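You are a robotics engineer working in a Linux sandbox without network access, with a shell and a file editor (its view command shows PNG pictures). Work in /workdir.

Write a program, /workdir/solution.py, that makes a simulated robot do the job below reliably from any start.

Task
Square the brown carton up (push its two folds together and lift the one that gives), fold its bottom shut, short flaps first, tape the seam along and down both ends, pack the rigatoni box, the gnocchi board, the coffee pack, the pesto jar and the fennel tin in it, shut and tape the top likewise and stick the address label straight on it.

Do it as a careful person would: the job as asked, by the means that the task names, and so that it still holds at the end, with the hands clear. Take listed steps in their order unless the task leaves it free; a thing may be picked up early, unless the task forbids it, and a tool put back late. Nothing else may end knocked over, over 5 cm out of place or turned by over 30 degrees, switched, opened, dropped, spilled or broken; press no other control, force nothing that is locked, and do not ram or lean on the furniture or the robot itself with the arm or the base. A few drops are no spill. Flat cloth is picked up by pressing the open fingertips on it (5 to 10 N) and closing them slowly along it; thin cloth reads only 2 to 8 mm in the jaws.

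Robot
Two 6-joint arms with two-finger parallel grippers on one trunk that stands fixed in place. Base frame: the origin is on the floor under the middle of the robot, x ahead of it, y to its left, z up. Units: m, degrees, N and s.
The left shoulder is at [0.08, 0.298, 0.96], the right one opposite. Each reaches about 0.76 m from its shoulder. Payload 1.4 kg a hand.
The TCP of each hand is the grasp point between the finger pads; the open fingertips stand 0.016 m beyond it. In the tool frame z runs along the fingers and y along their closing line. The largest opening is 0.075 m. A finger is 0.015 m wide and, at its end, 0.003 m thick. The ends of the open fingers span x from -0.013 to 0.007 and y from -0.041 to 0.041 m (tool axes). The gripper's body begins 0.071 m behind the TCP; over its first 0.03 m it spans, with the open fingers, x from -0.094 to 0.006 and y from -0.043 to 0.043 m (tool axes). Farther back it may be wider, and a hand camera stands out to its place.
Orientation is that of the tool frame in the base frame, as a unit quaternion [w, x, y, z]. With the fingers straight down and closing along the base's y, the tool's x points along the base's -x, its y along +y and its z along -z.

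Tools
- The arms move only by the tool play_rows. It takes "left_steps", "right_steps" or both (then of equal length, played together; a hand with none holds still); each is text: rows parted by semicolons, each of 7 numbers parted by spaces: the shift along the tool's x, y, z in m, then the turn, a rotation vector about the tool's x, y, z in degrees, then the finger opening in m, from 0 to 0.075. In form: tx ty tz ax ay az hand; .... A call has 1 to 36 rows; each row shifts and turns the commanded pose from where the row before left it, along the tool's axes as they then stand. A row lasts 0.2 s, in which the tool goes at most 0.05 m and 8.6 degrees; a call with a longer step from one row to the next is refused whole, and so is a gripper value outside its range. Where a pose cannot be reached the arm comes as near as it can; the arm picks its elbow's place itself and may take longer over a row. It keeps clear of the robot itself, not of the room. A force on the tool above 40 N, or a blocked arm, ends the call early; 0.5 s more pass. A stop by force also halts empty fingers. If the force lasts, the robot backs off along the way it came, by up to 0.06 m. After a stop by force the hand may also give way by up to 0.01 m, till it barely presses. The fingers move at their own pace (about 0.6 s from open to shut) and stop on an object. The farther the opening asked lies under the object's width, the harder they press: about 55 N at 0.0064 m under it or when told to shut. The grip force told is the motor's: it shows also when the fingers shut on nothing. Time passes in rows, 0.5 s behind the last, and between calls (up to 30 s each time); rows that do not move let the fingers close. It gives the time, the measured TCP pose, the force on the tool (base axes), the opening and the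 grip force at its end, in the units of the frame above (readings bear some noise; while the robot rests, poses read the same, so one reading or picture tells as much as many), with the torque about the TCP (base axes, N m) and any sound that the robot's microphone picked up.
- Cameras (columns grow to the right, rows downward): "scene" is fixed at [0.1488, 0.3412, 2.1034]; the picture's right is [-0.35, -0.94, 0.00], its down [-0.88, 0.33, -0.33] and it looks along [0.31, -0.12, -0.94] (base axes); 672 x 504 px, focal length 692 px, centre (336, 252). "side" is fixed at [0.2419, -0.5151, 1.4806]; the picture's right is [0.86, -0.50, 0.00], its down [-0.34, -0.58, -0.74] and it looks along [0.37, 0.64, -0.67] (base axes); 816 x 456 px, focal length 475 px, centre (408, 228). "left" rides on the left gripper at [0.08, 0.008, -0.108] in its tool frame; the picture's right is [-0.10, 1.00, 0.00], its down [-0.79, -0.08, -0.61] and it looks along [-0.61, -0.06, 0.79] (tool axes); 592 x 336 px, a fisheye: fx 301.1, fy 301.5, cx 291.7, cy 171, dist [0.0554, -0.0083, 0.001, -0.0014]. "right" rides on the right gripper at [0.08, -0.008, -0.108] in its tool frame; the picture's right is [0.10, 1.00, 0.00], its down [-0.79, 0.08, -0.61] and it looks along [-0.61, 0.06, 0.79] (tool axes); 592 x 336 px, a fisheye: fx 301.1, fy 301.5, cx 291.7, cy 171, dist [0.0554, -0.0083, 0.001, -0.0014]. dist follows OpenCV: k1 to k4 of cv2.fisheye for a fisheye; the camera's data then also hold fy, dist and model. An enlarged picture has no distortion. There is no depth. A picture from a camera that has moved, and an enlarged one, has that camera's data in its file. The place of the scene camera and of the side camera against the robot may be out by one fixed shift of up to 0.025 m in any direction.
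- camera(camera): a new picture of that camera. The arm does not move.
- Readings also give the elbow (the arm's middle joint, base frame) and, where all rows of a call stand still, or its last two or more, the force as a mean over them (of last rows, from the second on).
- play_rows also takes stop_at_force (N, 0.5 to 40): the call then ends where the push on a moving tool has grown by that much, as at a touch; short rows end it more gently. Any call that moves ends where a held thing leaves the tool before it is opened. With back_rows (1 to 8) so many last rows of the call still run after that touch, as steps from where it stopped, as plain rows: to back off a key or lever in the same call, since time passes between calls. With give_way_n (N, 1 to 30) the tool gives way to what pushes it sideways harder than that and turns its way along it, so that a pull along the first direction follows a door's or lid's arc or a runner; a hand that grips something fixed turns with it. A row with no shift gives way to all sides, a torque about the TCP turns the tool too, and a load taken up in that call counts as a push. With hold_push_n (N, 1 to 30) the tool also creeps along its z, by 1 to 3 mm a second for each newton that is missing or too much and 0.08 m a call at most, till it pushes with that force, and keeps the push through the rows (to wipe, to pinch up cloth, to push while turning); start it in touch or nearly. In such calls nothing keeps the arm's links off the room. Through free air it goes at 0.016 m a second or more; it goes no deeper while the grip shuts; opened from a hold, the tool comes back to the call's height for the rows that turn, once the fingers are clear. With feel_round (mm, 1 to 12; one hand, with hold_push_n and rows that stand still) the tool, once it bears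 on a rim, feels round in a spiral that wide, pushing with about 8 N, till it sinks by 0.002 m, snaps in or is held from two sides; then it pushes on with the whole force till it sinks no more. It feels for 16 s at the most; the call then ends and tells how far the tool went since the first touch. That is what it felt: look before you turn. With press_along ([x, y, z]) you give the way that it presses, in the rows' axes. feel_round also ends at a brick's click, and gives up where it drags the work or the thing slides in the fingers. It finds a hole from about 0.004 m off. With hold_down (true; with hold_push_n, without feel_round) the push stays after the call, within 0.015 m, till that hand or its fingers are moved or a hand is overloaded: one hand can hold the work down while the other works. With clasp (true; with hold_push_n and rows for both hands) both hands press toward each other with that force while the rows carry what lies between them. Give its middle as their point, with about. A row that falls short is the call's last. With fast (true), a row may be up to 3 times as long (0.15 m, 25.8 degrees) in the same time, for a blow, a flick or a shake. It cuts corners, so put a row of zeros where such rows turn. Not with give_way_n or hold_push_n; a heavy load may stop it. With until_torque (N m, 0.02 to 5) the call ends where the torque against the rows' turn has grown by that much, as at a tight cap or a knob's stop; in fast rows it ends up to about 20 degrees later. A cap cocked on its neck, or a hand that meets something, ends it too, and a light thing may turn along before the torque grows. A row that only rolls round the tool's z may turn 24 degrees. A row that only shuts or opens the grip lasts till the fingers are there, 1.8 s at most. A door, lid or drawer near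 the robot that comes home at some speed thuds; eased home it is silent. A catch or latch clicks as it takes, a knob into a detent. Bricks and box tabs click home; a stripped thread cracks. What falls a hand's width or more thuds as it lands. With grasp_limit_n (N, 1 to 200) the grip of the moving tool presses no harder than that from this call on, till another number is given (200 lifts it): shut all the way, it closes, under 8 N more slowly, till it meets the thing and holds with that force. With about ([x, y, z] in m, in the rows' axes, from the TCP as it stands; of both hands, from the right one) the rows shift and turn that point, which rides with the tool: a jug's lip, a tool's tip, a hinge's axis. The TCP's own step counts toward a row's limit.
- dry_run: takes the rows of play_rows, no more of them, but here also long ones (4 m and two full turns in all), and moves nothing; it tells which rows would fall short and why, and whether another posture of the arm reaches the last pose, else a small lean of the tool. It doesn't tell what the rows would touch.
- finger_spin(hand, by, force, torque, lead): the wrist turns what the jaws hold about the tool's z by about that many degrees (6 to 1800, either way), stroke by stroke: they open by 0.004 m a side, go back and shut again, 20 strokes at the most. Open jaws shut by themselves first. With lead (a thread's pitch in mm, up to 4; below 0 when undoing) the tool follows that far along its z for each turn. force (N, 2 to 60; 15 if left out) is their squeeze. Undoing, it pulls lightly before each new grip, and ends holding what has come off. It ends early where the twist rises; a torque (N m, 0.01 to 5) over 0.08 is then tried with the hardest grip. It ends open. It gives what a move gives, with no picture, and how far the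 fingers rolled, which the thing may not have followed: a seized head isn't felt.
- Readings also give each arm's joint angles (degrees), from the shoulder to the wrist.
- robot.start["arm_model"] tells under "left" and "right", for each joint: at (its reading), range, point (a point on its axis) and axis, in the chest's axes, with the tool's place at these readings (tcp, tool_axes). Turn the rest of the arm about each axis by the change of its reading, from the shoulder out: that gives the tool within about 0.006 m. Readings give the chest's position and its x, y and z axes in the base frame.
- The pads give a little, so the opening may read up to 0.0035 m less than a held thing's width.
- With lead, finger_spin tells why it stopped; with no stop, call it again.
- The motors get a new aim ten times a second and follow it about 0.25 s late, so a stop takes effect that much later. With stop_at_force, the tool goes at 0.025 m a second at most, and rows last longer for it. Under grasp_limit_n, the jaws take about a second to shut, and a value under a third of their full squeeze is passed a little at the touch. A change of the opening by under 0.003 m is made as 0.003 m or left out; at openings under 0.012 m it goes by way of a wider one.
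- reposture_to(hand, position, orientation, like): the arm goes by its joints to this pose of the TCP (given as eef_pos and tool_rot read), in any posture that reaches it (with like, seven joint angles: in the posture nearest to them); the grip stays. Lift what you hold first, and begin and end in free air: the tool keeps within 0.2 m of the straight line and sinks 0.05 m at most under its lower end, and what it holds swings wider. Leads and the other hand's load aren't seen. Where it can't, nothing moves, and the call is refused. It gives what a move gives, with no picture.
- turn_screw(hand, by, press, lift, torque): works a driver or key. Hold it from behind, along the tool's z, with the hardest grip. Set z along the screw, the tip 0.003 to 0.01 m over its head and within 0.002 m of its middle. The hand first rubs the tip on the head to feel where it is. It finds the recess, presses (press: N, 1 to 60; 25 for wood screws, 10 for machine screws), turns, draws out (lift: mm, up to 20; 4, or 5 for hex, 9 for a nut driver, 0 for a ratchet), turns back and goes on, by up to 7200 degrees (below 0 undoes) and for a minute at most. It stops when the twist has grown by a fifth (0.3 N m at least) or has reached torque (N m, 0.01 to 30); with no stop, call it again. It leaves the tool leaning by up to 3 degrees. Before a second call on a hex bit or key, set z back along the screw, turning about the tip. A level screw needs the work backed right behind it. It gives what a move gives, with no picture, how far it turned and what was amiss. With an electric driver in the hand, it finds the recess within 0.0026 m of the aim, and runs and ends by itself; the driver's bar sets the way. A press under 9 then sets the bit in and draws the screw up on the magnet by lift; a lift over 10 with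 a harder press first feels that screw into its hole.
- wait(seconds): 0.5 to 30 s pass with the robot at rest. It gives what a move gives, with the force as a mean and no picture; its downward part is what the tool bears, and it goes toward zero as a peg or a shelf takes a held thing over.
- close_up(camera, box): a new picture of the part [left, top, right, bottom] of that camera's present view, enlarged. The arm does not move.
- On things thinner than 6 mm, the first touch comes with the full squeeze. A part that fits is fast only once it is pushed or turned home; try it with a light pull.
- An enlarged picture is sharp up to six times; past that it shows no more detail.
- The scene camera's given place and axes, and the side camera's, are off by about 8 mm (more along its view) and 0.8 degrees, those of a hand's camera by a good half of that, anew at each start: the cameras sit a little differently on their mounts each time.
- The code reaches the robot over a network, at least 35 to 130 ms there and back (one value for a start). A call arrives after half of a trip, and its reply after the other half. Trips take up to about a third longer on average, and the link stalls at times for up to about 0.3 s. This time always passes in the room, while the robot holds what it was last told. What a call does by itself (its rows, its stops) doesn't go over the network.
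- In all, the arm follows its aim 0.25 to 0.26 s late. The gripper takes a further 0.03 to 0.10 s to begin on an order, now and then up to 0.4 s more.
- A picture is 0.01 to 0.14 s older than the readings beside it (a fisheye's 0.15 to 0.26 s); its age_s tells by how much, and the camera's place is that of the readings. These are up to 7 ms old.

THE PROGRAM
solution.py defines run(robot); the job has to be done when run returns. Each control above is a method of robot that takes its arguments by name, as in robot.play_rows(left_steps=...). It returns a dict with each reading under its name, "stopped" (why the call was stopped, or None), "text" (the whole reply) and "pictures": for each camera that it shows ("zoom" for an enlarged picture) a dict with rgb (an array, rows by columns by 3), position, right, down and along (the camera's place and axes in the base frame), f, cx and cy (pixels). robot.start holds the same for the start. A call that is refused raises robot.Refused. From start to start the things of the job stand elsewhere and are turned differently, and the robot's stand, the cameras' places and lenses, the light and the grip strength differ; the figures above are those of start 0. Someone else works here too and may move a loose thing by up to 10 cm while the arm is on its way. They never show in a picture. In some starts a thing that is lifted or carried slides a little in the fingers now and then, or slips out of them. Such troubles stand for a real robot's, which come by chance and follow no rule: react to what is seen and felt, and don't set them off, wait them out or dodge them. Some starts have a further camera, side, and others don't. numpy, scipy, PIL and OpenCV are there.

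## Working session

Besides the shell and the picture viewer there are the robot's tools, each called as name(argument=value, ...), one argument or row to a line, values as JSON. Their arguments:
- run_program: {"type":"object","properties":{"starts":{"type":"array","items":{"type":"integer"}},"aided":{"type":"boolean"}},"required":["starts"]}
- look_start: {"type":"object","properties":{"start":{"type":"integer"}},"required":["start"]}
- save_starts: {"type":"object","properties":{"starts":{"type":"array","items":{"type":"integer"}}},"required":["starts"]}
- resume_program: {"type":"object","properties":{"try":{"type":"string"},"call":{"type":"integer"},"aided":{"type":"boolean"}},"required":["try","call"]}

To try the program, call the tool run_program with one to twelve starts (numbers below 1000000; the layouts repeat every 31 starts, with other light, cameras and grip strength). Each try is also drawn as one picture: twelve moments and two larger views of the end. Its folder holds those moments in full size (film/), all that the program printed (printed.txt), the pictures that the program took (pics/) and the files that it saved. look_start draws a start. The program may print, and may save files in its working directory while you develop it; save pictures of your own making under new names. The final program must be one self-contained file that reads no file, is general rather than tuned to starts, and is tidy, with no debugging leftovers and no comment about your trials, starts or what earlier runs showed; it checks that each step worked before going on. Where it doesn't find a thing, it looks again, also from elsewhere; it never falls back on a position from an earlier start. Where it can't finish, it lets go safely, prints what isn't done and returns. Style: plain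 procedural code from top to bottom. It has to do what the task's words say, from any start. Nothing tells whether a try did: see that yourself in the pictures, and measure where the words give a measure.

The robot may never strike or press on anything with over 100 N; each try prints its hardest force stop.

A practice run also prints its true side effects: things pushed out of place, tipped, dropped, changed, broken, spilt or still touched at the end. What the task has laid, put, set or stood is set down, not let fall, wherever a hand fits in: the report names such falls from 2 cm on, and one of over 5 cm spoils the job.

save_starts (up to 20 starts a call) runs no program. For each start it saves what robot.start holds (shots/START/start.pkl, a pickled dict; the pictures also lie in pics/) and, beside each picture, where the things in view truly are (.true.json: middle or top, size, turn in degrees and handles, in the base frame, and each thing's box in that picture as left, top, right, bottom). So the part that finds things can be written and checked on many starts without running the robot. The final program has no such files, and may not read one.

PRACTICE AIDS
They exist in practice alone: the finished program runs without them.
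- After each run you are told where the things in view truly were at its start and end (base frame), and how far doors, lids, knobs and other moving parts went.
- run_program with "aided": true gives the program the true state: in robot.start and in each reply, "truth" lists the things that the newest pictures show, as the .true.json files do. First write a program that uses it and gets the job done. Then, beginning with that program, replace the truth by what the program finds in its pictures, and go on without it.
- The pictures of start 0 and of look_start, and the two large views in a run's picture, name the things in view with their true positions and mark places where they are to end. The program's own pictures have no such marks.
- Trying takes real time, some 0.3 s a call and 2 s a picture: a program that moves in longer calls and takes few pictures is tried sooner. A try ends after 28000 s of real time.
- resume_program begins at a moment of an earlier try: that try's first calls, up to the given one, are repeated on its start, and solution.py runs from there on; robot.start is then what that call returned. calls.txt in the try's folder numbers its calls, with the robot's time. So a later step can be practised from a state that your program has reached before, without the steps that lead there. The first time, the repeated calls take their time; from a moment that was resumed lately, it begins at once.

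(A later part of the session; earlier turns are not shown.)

```bash
cd /workdir; ls; wc -l kin.py mot.py see.py plan.py job.py dev.py f1.py; cat job.py
```

```text
build.py
cal.pkl
cal.py
cal2.pkl
cal2.py
cal3.py
cal4.py
col.py
dev.py
dry.py
e1.py
e10.py
e11.py
e12.py
e13.py
e14.py
e15.py
e16.py
e17.py
e18.py
e19.py
e2.py
e20.py
e21.py
e22.py
e23.py
e24.py
e25.py
e3.py
e4.py
e5.py
e6.py
e7.py
e8.py
e8b.py
e8c.py
e9.py
f1.py
f2.py
gen.py
job.py
job_old.py
job_v2.py
kin.py
lay.py
lg.sh
mont.py
mot.py
parts.txt
pics
plan.py
rs.sh
runs
see.py
sh.sh
shots
solution.py
start0
t.py
tab.py
tcal.pkl
tcal.py
tr.sh
util.py
v
x.py
   99 kin.py
  230 mot.py
  384 see.py
  127 plan.py
  479 job.py
  108 dev.py
   21 f1.py
 1448 total


OTHER = {"left": "right", "right": "left"}
ON_FLAPS, UPRIGHT = TABLE + FLAP + WALL, TABLE + CARD + WALL


def need(result, what):
    if not result:
        raise Unfinished(what)
    return result


def both(pairs):
    return {h: [pair[h] for pair in pairs] for h in SIDE}


def back_off():
    """Opens the hands and draws them back and up from wherever they are."""
    for hand in SIDE:
        S.point[hand], S.load[hand] = TIP, (0.0, ZERO)
        way = Way(*pose(hand), max(S.cmd[hand].grip, min(0.075, width(hand) + 0.012)))
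        try:
            play({hand: [way, drawn_back(way, 0.05), raised(drawn_back(way, 0.09), max(0.02, 0.98 - way.p[2]))]}, step=0.015)
        except Stopped:
            pass


def tried(action, *args):
    """Runs an action; if a move of it is stopped, the hands back off."""
    try:
        action(*args)
        return True
    except Stopped as why:
        print("Stopped:", why)
        back_off()
        return False


def study_postures(hand, box, count=10):
    """Varied postures of one arm from which its camera sees most of the flat carton's outline."""
    random, s, middle = np.random.default_rng(4), SIDE[hand], middle_of(box)
    corners = middle + footprint((0.28, 0.41), heading(box.F))
    rim = np.array([np.linspace(a, b, 10) for a, b in zip(corners, np.roll(corners, 1, 0))])
    lens, (p0, R0), postures = S.robot.start["pictures"][hand], S.first[hand], []
    for _ in range(20000):
        p = middle + vec(random.uniform(-0.15, 0.1), s * random.uniform(-0.05, 0.28), random.uniform(0.15, 0.3))
        R = (rz(bearing(p - vec(0.06, 0.3 * s, 0))) @ ry(-random.uniform(-15, 45)) @ rx(random.uniform(-45, 45))
             @ DOWN @ rz(random.uniform(-100, 100)))
        q, spare = solve_arm(hand, p, R)
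        eye = p + R @ CAMERA
        if spare < 6 or not 0.26 < p[0] < 0.56 or eye[2] < 0.93 or eye[0] < 0.2 or max(p[1], eye[1]) > 0.34:
            continue
        u, v = (project(shifted(lens, eye, R @ R0.T), rim) - (lens["cx"], 0)).T
        seen = (np.abs(u) < 285) & (v > 5) & ((v < 140) | (v < 280) & ((np.abs(u) > v - 60) | (np.abs(u) < 60)))
        if (seen.sum(0) >= 3).sum() >= 3 and seen.sum() >= 22:
            postures.append(q)
        if len(postures) == count:
            break
    order = [REST]
    while postures:
        order.append(postures.pop(np.argmin([np.abs(q - order[-1]).max() for q in postures])))
    return order[1:]


def study_carton():
    """Finds the flat carton and learns from many views of it how far the arms and cameras are from their readings."""
    play({h: joint_path(h, REST) for h in SIDE}, step=0.04, rest=1)
    for _ in range(3):
        S.overview = snap("scene")
        box = find_flat_carton(S.overview)
        if not box:
            continue
        pics, high = [snap("scene", middle_of(box))], vec(0, -10, -15, 0, 0, 0)
        for hand in SIDE:
            postures = need(study_postures(hand, box), "the flat carton is out of the hands' sight")
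            play({hand: joint_path(hand, (REST + postures[0]) / 2 + high)}, step=0.045, swing=8)
            for q in postures:
                play({hand: joint_path(hand, q)}, step=0.045, swing=8, rest=2)
                pics.append(snap(hand))
            play({hand: joint_path(hand, (REST + q) / 2 + high, REST)}, step=0.045, swing=8)
        box, support = calibrate(pics, box)
        S.cmd = {h: Way(*true_pose(h, *S.sent[h], S.errors[h]), 0.075) for h in SIDE}
        again = fit_carton([snap("scene", middle_of(box))], box, FLAT, np.zeros(9))
        if min(support.values()) > 0.45 and again[2] > 0.4 and np.linalg.norm(again[0].c - box.c) < 0.004:
            return box
    raise Unfinished("the flat carton was not found")


def find_gun(close):
    """Finds the tape gun's hub and yaw; with close, or where the scene camera doesn't show it, by the right hand's camera."""
    near = S.gun.p if S.gun else vec(S.edge + 0.25, -0.45, TABLE + 0.05)
    pic = snap("scene")
    for shift in (0, 0.08, -0.08, 0, None):
        hub = find_hub(pic, near, 0.2)
        handle = find_handle(pic, hub.p)
        if hub.score > 1.1:
            near = hub.p
        if min(hub.score, handle.score) > 1.1 and not close:
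            return Find(handle.p + rz(handle.yaw) @ vec(0.128, 0.024, 0), handle.yaw, handle.score)
        if shift is not None:
            pic, close = look_at("right", near + vec(-0.08, shift * (hub.score < 1.1) - 0.03, 0), 0.27, (-80, 100), S.around), False
    raise Unfinished("the tape gun was not found")


def on_table(P):
    """Where goods may lie: within the left arm's reach."""
    return np.hypot(P[..., 0] - 0.06, P[..., 1] - 0.3) < 0.77


def survey(box):
    """Notes where the table ends and where the other things lie."""
    pic = snap("scene")
    S.edge = min(near_table_edge(pic), middle_of(box)[0] - 0.09)
    flat = [block(middle_of(box), heading(box.F), 0.28, 0.41, 1.0)]
    for name in GOODS:
        found = find_good(pic, name, (0.48, 0.15), (0.29, 0.4), allowed=lambda P: on_table(P) & (gaps(P, flat) > 0.015))
        if found.score > 1.0:
            S.goods[name] = found
    found = find_label(pic, (0.65, -0.3), (0.22, 0.22), LABEL_LEVEL)
    S.label = found if found.score > 1.2 else None
    S.left_bound = max([0.44] + [at.p[1] + 0.03 for at in S.goods.values()])
    S.far_bound = max([0.68, S.edge + 0.46] + [at.p[0] + 0.05 for at in S.goods.values()])
    S.gun, S.roller = find_gun(False), -GUN_GRASP.T @ HANDLE


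def at_left_fold(base, angle, newtons, off=0.0, up=0.0):
    """The shut left fingers on the table against the lower fold. The base is the middle of the wall that lies there."""
    down = min(newtons, ramp(angle, [10, 30, 45], [10, 2, 0]))
    return tip(on(base, 0, 0.127 + off, up + ramp(angle, [35, 60], [0.001, 0.006])),
               base.F @ rx(-ramp(angle, [65, 95], [17, 32])) @ DOWN, 0, base.F @ vec(0, -newtons, -down))


def toward_left_fold(base, angle):
    return base.F @ unit(vec(0, 0.24 + 0.17 * cos(angle), -0.17 * sin(angle)))


def at_right_fold(base, angle, newtons, lift=0.006, off=0.0, up=0.0):
    """The side of the shut right fingers against the fold that rises; they push toward the other fold."""
    R = base.F @ ry(-min(12, angle / 5)) @ rx(ramp(angle, [20, 80], [0, -15])) @ DOWN
    depth = ramp(angle, [0, 35, 90], [0.006 - lift, 0.012, 0.016])
    fold = on(base, 0, -0.12 - 0.173 * cos(angle) - 0.003 * sin(angle) - off, 0.003 + 0.173 * sin(angle) + up)
    return tip(fold + R @ vec(0, -0.003 - 0.16 * depth, depth), R, 0, newtons * toward_left_fold(base, angle))


def round_right_fold(base, angle, newtons=0.0, down=0.0, off=0.0, back=0.0):
    """The open right fingers with the risen fold between their tips. Past square, the left one rests on top."""
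    R, depth = base.F @ ry(-10) @ rx(30) @ DOWN, ramp(angle, [85, 97], [0.022, 0.032])
    finger = on(base, 0, -0.125 - 0.17 * cos(angle) + depth * cos(max(angle, 60)) / sin(max(angle, 60)) - off, 0.008 + 0.17 * sin(angle) - depth)
    return tip(finger + R @ vec(0, 0.0325, -back), R, 0.065, newtons * toward_left_fold(base, angle) - down * Z)


def base_of(box, angle):
    F = rz(heading(box.F))
    return Box(middle_of(box) * vec(1, 1, 0) + TABLE * Z + 0.085 * cos(angle) * F @ Y, F)


def lying_on(base, angles):
    return [(lying(on(base, 0, -0.085 * cos(angle), 0), heading(base.F), angle), angle) for angle in angles]


def break_creases(base, newtons):
    """Pushes the two folds together and lifts the right one, till the walls have their first bend."""
    travel({"left": at_left_fold(base, 2, 0, 0.004, 0.1), "right": at_right_fold(base, 2, 0, 0, 0.008, 0.1)})
    play({"left": [at_left_fold(base, 2, 0, 0.004, 0.004)], "right": [at_right_fold(base, 2, 0, 0, 0.008)]}, step=0.02, rest=1)
    play({"left": [at_left_fold(base, 2, 0, 0.002)._replace(push=-8 * Z)]}, step=0.006)
    play({"left": [at_left_fold(base, 2, part * newtons) for part in (0.3, 0.6, 1)],
          "right": [at_right_fold(base, 2, part * newtons, lift) for part, lift in ((0.3, 0), (0.6, 0.002), (1, 0.008))]}, step=0.008, rest=1)
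    peek('push')
    play(both([{"left": at_left_fold(base, angle, newtons), "right": at_right_fold(base, angle, newtons)} for angle in (4, 6, 8)]), step=0.005)
    peek('eight')
    arc = ((12, 0.85 * newtons), (20, 20), (35, 15), (50, 11), (62, 9), (75, 8))
    play({"left": [at_left_fold(base, min(angle, 35), 0.8 * push) for angle, push in arc],
          "right": [at_right_fold(base, *at) for at in arc]}, step=0.012, rest=4)
    peek('eighty')
    play({"left": [at_left_fold(base, 35, push) for push in (5, 3, 1)] + [at_left_fold(base, 30, 0, 0.008, up) for up in (0.01, 0.12)],
          "right": [at_right_fold(base, *at) for at in ((60, 5), (45, 3), (30, 1))] + [at_right_fold(base, 20, 0, off=0.01, up=up) for up in (0, 0.15)]},
         step=0.02)


def swing_walls(base, start):
    """Swings the walls well past square, so that they spring back to about square; gives the carton's base.

    On the way the carton slides to the right, where both arms have room."""
    def slid(by):
        return base._replace(c=on(base, 0, -by, 0))

    def cost(by):
        backing = at_left_fold(slid(by), 95, 0)
        return (strain([{"left": backing, "right": round_right_fold(slid(by), 138)}])
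                + 500 * max(0, 0.04 - leeway("left", backing, loose_blocks())) + 40 * abs(slid(by).c[1] + 0.04))

    slide = min(np.arange(0, 0.01 + 0.15 * max(0, cos(start)), 0.01), key=cost)
    log('slide', slide)
    travel({"left": at_left_fold(base, start, 0, 0.03, 0.15), "right": raised(round_right_fold(base, start, 0, 0, 0.018, 0.05), 0.06, 0.065)})
    play({"left": [at_left_fold(base, start, 0, 0.012, 0.02), at_left_fold(base, start, 0, 0.004)],
          "right": [round_right_fold(base, start, 0, 0, 0.018, back) for back in (0.05, 0)]}, step=0.02)
    peek('cage')
    arc = [(slid(slide * ramp(t, [0.3, 0.8], [0, 1])), ramp(t, [0, 1], [start, 92]), ramp(t, [0, 0.7], [2, 8])) for t in np.linspace(0, 1, 11)]
    play({"left": [at_left_fold(*at) for at in arc], "right": [round_right_fold(*at) for at in arc]}, step=0.012, rest=1)
    peek('ninety')
    base = slid(slide)
    play({"left": [at_left_fold(base, 100, 4)], "right": [round_right_fold(base, 100, 6, 7)]}, step=0.008, rest=1)
    peek('hundred')
    last = S.cmd["left"]
    play({"left": [Way(drawn_back(last, by).p + 0.5 * by * base.F @ Y, last.R) for by in (0.01, 0.06, 0.15)],
          "right": [round_right_fold(base, angle, 3, 11) for angle in (102, 106, 112)]}, step=0.015)
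    play({"right": [round_right_fold(base, angle, 1, ramp(angle, [112, 135], [12, 8])) for angle in (118, 126, 132, 139)]}, step=0.012, rest=1)
    peek('over')
    call("wait", seconds=5)
    play({"right": [round_right_fold(base, angle, 0, ramp(angle, [95, 130], [0, 5])) for angle in range(130, 79, -10)]
          + [round_right_fold(base, 80, 0, 0, 0.015, back) for back in (0, 0.07)]}, step=0.02)
    return base


def clasping(middle, yaw, pitch, half, newtons=0.0):
    """Both hands, with shut fingers against the short walls."""
    F = rz(yaw)
    return {h: tip(middle + F @ vec(0, s * half, 0), F @ ry(-pitch) @ rx(-s * 30) @ DOWN, 0, -s * newtons * F @ Y)
            for h, s in SIDE.items()}


def clasp(point, yaw, pitch, newtons):
    travel(clasping(point + 0.1 * Z, yaw, min(pitch, 35), 0.18))
    play(both([clasping(point, yaw, pitch, 0.145)]))
    play(both([clasping(point, yaw, pitch, 0.124), clasping(point, yaw, pitch, 0.124, newtons)]), step=0.007, rest=2)


def unclasp(point, yaw, pitch):
    play(both([clasping(point, yaw, pitch, 0.124), clasping(point, yaw, pitch, 0.15)]), step=0.012)
    play(both([clasping(point + 0.1 * Z, yaw, np.clip(pitch, 20, 35), 0.18)]))


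def shift_carton(box, goal, newtons=7):
    """Takes the carton between both hands and sets it down at another place, turned."""
    a, b = (middle_of(at) + 0.015 * Z for at in (box, goal))
    yaws = heading(box.F), heading(goal.F)
    pitch = min(range(50, 9, -5), key=lambda pitch: strain([clasping(p, yaw, pitch, 0.14) for p, yaw in zip((a, b), yaws)]))
    clasp(a, yaws[0], pitch, newtons)
    play(both([clasping(a + t * (b - a) + 0.015 * Z, ramp(t, [0, 1], yaws), pitch, 0.124, newtons) for t in np.linspace(0, 1, 8)]),
         step=0.012, swing=5)
    play(both([clasping(b - 0.002 * Z, yaws[1], pitch, 0.124, newtons)]), step=0.006, rest=1)
    unclasp(b, yaws[1], pitch)


def tipping(box, hold):
    return [clasping(on(box, hold[0], 0, hold[1]), heading(box.F), 62, 0.14)]


def tip_over(box, goal, hold):
    """Takes the carton by its short walls at the hold (across, up), turns it a quarter forward and sets it down."""
    a, b = (on(at, hold[0], 0, hold[1]) for at in (box, goal))
    yaws = heading(box.F), heading(goal.F)
    clasp(a, yaws[0], 62, 7)
    peek('clasp')
    high = max(a[2], b[2]) + 0.045
    path = [(0, min(high, a[2] + 0.06), 55), (0.6, high, 30), (1, high - 0.01, -5)]
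    play(both([clasping(vec(*(a + t * (b - a))[:2], z), ramp(t, [0, 1], yaws), pitch, 0.124, 7) for t, z, pitch in path]),
         step=0.015, swing=5, rest=2)
    peek('hang')
    play(both([clasping(b, yaws[1], -5, 0.124, 7)]), step=0.008, rest=2)
    unclasp(b, yaws[1], -5)


def on_short_flap(box, hand, angle, newtons=0.0, off=0.0):
    """The open fingers on the outside of a short flap, pushing square to it."""
    s, radius = SIDE[hand], ramp(angle, [30, 75], [0.06, 0.05])
    along, up = HALF_LONG - radius * sin(angle) + (0.007 + off) * cos(angle), radius * cos(angle) + 0.003 * sin(angle) - 0.0035
    return tip(on(box, 0, s * along, up), box.F @ tool(-90 * s, ramp(angle, [60, 120], [32, 20])), 0.06,
               newtons * box.F @ vec(0, -s * cos(angle), -sin(angle)))


def on_short_flaps(box, angle, newtons=0.0, off=0.0):
    return {h: on_short_flap(box, h, angle, newtons, off) for h in SIDE}


def astride(box, lean, gap, up, along=0.085, down=0.0):
    """Both hands astride the ends of the far long flap, with their inner fingertips over the short flaps."""
    L = box.F @ ry(-lean)
    return {h: tip(on(box, HALF_WIDE - 0.037 - 0.2 * max(up, 0), s * along, up) + (gap / 2 + 0.0015) * L @ X,
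                   L @ tool(-90 * s, 60), gap, -down * Z) for h, s in SIDE.items()}


def on_long_flap(box, hand, angle, radius, along, off=0.0, push=ZERO):
    """The shut fingers on the outside of a long flap: the left hand's on the near one, the right's on the far one."""
    s = SIDE[hand]
    across = HALF_WIDE - radius * sin(angle) + (0.006 + off) * cos(angle)
    return tip(on(box, -s * across, along, radius * cos(angle) + (0.004 + off) * sin(angle)),
               box.F @ ry(-15) @ tool(-90 * s, 45), 0, box.F @ push)


def fold_short_flaps(box):
    """Bends both short flaps in at once, step by step as they give, and on past flat so that they lose their spring."""
    travel(on_short_flaps(box, 0, 0, 0.05))
    play(both([on_short_flaps(box, 0, 0, 0.015), on_short_flaps(box, 5, 3)]), step=0.015)
    for _ in range(14):
        left, right = ((contact(h) - box.c) @ box.F for h in SIDE)
        angle = np.degrees(np.arctan2(HALF_LONG + 0.006 - (left[1] - right[1]) / 2, (left[2] + right[2]) / 2 + 0.001))
        push = np.mean([effort(h) @ unit(on_short_flap(box, h, angle, 1).push) for h in SIDE])
        log('  short %.0f %.1f' % (angle, push))
        if angle > 108:
            break
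        play(both([on_short_flaps(box, min(angle + 14, 120), np.clip(push, 3, 14))]), step=0.008)
    peek('bent')
    play(both([on_short_flaps(box, a, ramp(a, [60, 105], [0, 3])) for a in range(105, -1, -15)]), step=0.025)


def lean_far_flap(box):
    """Holds the short flaps down and bends the far flap over them, so that it keeps them down."""
    play(both([astride(box, 25, 0.075, 0.075, 0.18), astride(box, 15, 0.075, 0.05, 0.14)]))
    play(both([astride(box, 15, 0.075, 0.035, 0.105), astride(box, 15, 0.075, 0.018, 0.09, 3),
               astride(box, 15, 0.075, -0.006, down=9)]), step=0.01, rest=1)
    peek('in')
    play(both([astride(box, lean, gap, ramp(lean, [15, 72], [-0.006, 0.002]), down=9)
               for lean, gap in ((30, 0.07), (45, 0.06), (60, 0.045), (66, 0.033), (70, 0.022), (72, 0.0125))]),
         step=0.006, swing=4, rest=2)
    peek('lean')
    call("wait", seconds=8)
    play(both([astride(box, 70, 0.025, 0.002, down=7), astride(box, 64, 0.045, 0.001, down=5),
               astride(box, 55, 0.075, 0.0, down=3), astride(box, 50, 0.075, 0.014)]), step=0.006, swing=4, rest=1)
    peek('open')
    play(both([astride(box, 50, 0.075, 0.018, 0.14), astride(box, 45, 0.075, 0.06, 0.2)]), step=0.02)
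    peek('out')


def flap_way(box, hand, angle, newtons=0.0, off=0.0):
    push = newtons * vec(SIDE[hand] * cos(angle), 0, -sin(angle))
    return on_long_flap(box, hand, angle, ramp(angle, [30, 90], [0.068, 0.054]), ramp(angle, [30, 90], [0, 0.015]) * SIDE[hand], off, push)


def press_long_flap(box, hand, backing):
    """Bends a long flap flat, always pushing square to it, while the other hand holds the carton at its waypoint."""
    s, other = SIDE[hand], OTHER[hand]
    for _ in range(12):
        across, _, up = (contact(hand) - box.c) @ box.F
        angle = np.degrees(np.arctan2(HALF_WIDE + s * across + 0.004, up - 0.004))
        if angle > 83:
            break
        normal = box.F @ vec(s * cos(angle + 5), 0, -sin(angle + 5))
        push = np.clip(effort(hand) @ normal, 3, 14) * normal
        play({hand: [flap_way(box, hand, min(angle + 14, 90))._replace(push=push)],
              other: [backing._replace(push=backing.push - 0.7 * push * vec(1, 1, 0))]}, step=0.008)
    play({hand: [flap_way(box, hand, 90, 16)], other: [backing]}, step=0.01, rest=1)


def fold_long_flaps(box):
    """Presses the far flap flat while the left hand backs the carton, then the near flap."""
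    play({"left": [on_long_flap(box, "left", 0, 0.06, 0.17, 0.03)] + [on_long_flap(box, "left", 0, 0.012, 0, off) for off in (0.025, 0.001)],
          "right": [on_long_flap(box, "right", 30, 0.08, -0.16, 0.035)] + [flap_way(box, "right", 30, 0, off) for off in (0.03, 0.005)]})
    press_long_flap(box, "right", S.cmd["left"])
    peek('far')
    play({"left": [on_long_flap(box, "left", 0, 0.012, 0, 0.015), flap_way(box, "left", 0, 0, 0.015), flap_way(box, "left", 0)]})
    press_long_flap(box, "left", S.cmd["right"])
    peek('near')
    call("wait", seconds=8)
    play(both([{h: flap_way(box, h, *at) for h in SIDE} for at in ((88, 8), (72, 4), (55, 0), (45, 0, 0.015))]
              + [{h: on_long_flap(box, h, 45, 0.08, 0.18 * s, 0.04) for h, s in SIDE.items()}]), step=0.02)
    peek('free')


def folding(box):
    return [astride(box, 15, 0.075, 0.035, 0.105), astride(box, 72, 0.0125, 0.002), {h: flap_way(box, h, 90) for h in SIDE},
            {"left": on_long_flap(box, "left", 0, 0.012, 0), "right": flap_way(box, "right", 30)}, on_short_flaps(box, 120)]


def fold_flaps(box):
    fold_short_flaps(box)
    peek('short')
    lean_far_flap(box)
    fold_long_flaps(box)


GUN_GRASP = tool(180, -20)


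def at_handle(yaw, hand_yaw, up=0.0, grip=None):
    """The right hand at the handle of the gun, as it lies when turned to that yaw about its roll."""
    return Way(vec(*S.gun.p[:2], TABLE + 0.029 + up) + rz(yaw) @ (HANDLE - HUB), rz(hand_yaw) @ GUN_GRASP, grip)


def gun_yaw_in_reach():
    yaw = S.gun.yaw
    while solve_arm("right", *at_handle(yaw, yaw)[:2])[0][5] - S.errors["right"][5] > 113 and yaw < S.gun.yaw + 40:
        yaw += 1
    return yaw


def fetch_gun():
    """Swings the handle round to where the wrist can take it, grips it and lifts the gun."""
    yaw, held = S.gun.yaw, gun_yaw_in_reach()
    travel({"right": at_handle(yaw, held - 3, 0.14, 0.07)})
    play({"right": [at_handle(yaw, held - 3, up) for up in (0.05, 0)]}, rest=1)
    play({"right": [at_handle((yaw + held) / 2, held, 0, 0.05), at_handle(held, held, 0, 0.035), at_handle(held, held, 0, 0)]},
         step=0.008, rest=4)
    if not 0.018 < width("right") < 0.027:
        raise Stopped("the gun's handle is not in the jaws")
    S.point["right"] = S.roller = -GUN_GRASP.T @ HANDLE
    S.load["right"] = (4.8, S.point["right"] + GUN_GRASP.T @ GUN_MASS)
    play({"right": [at_handle(held, held, 0.05)]}, step=0.012)
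    play({"right": [at_handle(held, held, 0.24)]})


def return_gun():
    yaw, held = S.gun.yaw, gun_yaw_in_reach()
    play({"right": swing_path("right", at_handle(held, held, 0.24)) + [at_handle(held, held, 0.04)]}, step=0.02, swing=5)
    play({"right": [at_handle(held, held)]}, step=0.008, rest=1)
    S.point["right"], S.load["right"] = TIP, (0.0, ZERO)
    play({"right": [at_handle(held, held, 0, 0.03), at_handle((yaw + held) / 2, held, 0, 0.04),
                    at_handle(yaw - 4, held - 3, 0, 0.05), at_handle(yaw, held - 3, 0, 0.07)]}, step=0.008, rest=1)
    play({"right": [at_handle(yaw, held - 3, 0.05), at_handle(yaw, held, 0.22)]})


def gun_way(box, along, up, slope, forward=0.0, down=0.0):
    """The roller's middle over the seam, with the handle raised by slope from the way that the tape is laid."""
    nose = box.F @ vec(0, -cos(slope), -sin(slope))
    axle = -box.F @ X
    R = np.column_stack([nose, np.cross(axle, nose), axle]) @ GUN_GRASP
    return Way(on(box, 0, along, up) - R @ S.roller, R, None, box.F @ vec(0, forward, -down))


def across_seam(box, up, grip, newtons=0.0):
    return tip(on(box, 0, 0.085, up), box.F @ tool(-90, 40), grip, -newtons * Z)


def beside_seam(box, up, newtons=0.0, forward=0.0):
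    return tip(on(box, 0.064, 0, up), tool(-95, 65), 0, box.F @ vec(0, forward, -newtons))


def roller_along(box):
    return ((contact("right") - box.c) @ box.F)[1]


def hold_flaps(box):
    travel({"left": across_seam(box, 0.1, 0.07)})
    play({"left": [across_seam(box, 0.06, 0.07)]})
    play({"left": [across_seam(box, 0.04, 0.07), across_seam(box, 0.02, 0.06, 10), across_seam(box, 0.003, 0.045, 20)]}, step=0.01, rest=2)


def taping(box):
    return [{"left": across_seam(box, 0.003, 0.045)}, {"left": beside_seam(box, 0.004)}] + [
        {"right": gun_way(box, *at)} for at in ((-0.155, 0.02, 95), (-0.155, -0.058, 98), (0.14, 0.012, 42), (0.14, -0.055, 42))]


def lay_tape(box):
    """Rolls the tape up the right wall, along the seam and down the left wall, and cuts it."""
    end, top = HALF_LONG + ROLLER, ROLLER + 0.0016
    play({"right": swing_path("right", gun_way(box, -0.09, top + 0.035, 90))}, step=0.03, swing=6)
    drop = feel("right", gun_way(box, -0.09, top + 0.012, 90), -Z)
    log('drop', drop)
    S.point["right"] = S.roller = S.roller + (0.012 - drop) * GUN_GRASP.T @ X
    play({"right": [gun_way(box, -0.09, top + 0.012, 90), gun_way(box, -end - 0.02, top + 0.01, 95),
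                    gun_way(box, -end - 0.02, -0.058, 98)]}, step=0.015)
    peek('ready')
    play({"right": [gun_way(box, -end, -0.058, 98), gun_way(box, -end, -0.058, 98, 8)]}, step=0.008, rest=1)
    S.into = box.F @ Y
    guide("right", [gun_way(box, roller_along(box), up, 98, 8) for up in (-0.05, -0.025, -0.008)], step=0.008)
    peek('wall')
    edge = roller_along(box)
    log('edge', edge + end)
    box = box._replace(c=on(box, 0, edge + end, 0))
    play({"right": [gun_way(box, -end, -0.004, 98, 3), gun_way(box, -end + 0.003, top, 98, 1.5),
                    gun_way(box, -end + 0.017, top + 0.002, 98, 2)]}, step=0.005)
    guide("right", [gun_way(box, along, top, 98, 0, 8) for along in (-end + 0.02, -0.09, -0.04, 0.015)], step=0.012)
    peek('half')
    play({"left": [across_seam(box, 0.003, 0.045), across_seam(box, 0.04, 0.045), drawn_back(across_seam(box, 0.05, 0), 0.06),
                   beside_seam(box, 0.08)._replace(p=beside_seam(box, 0.08).p + 0.18 * Y)]}, step=0.025)
    guide("right", [gun_way(box, along, top, slope, 0, 8) for along, slope in
                    ((0.04, 85), (0.065, 70), (0.088, 55), (0.108, 43))], step=0.012, swing=5)
    peek('top')
    play({"left": [beside_seam(box, 0.04), beside_seam(box, 0.012)]})
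    play({"left": [beside_seam(box, 0.004), beside_seam(box, 0.004, 22)]}, step=0.01)
    play({"right": [gun_way(box, 0.11, top + 0.001, 42, 1), gun_way(box, end + 0.007, top - 0.002, 42, 1),
                    gun_way(box, end + 0.007, -0.011, 42, 0, 1)]}, step=0.006, rest=1)
    peek('over')
    play({"left": [beside_seam(box, 0.004, 22, 4)], "right": [gun_way(box, end, -0.012, 42, -8, 1)]}, step=0.007, rest=1)
    log('far wall', roller_along(box) - end)
    S.into = -box.F @ Y
    guide("right", [gun_way(box, roller_along(box), up, 42, -8) for up in (-0.02, -0.04, -0.052)], step=0.008)
    S.box = box; peek('down'); mark('down')
    return box
```

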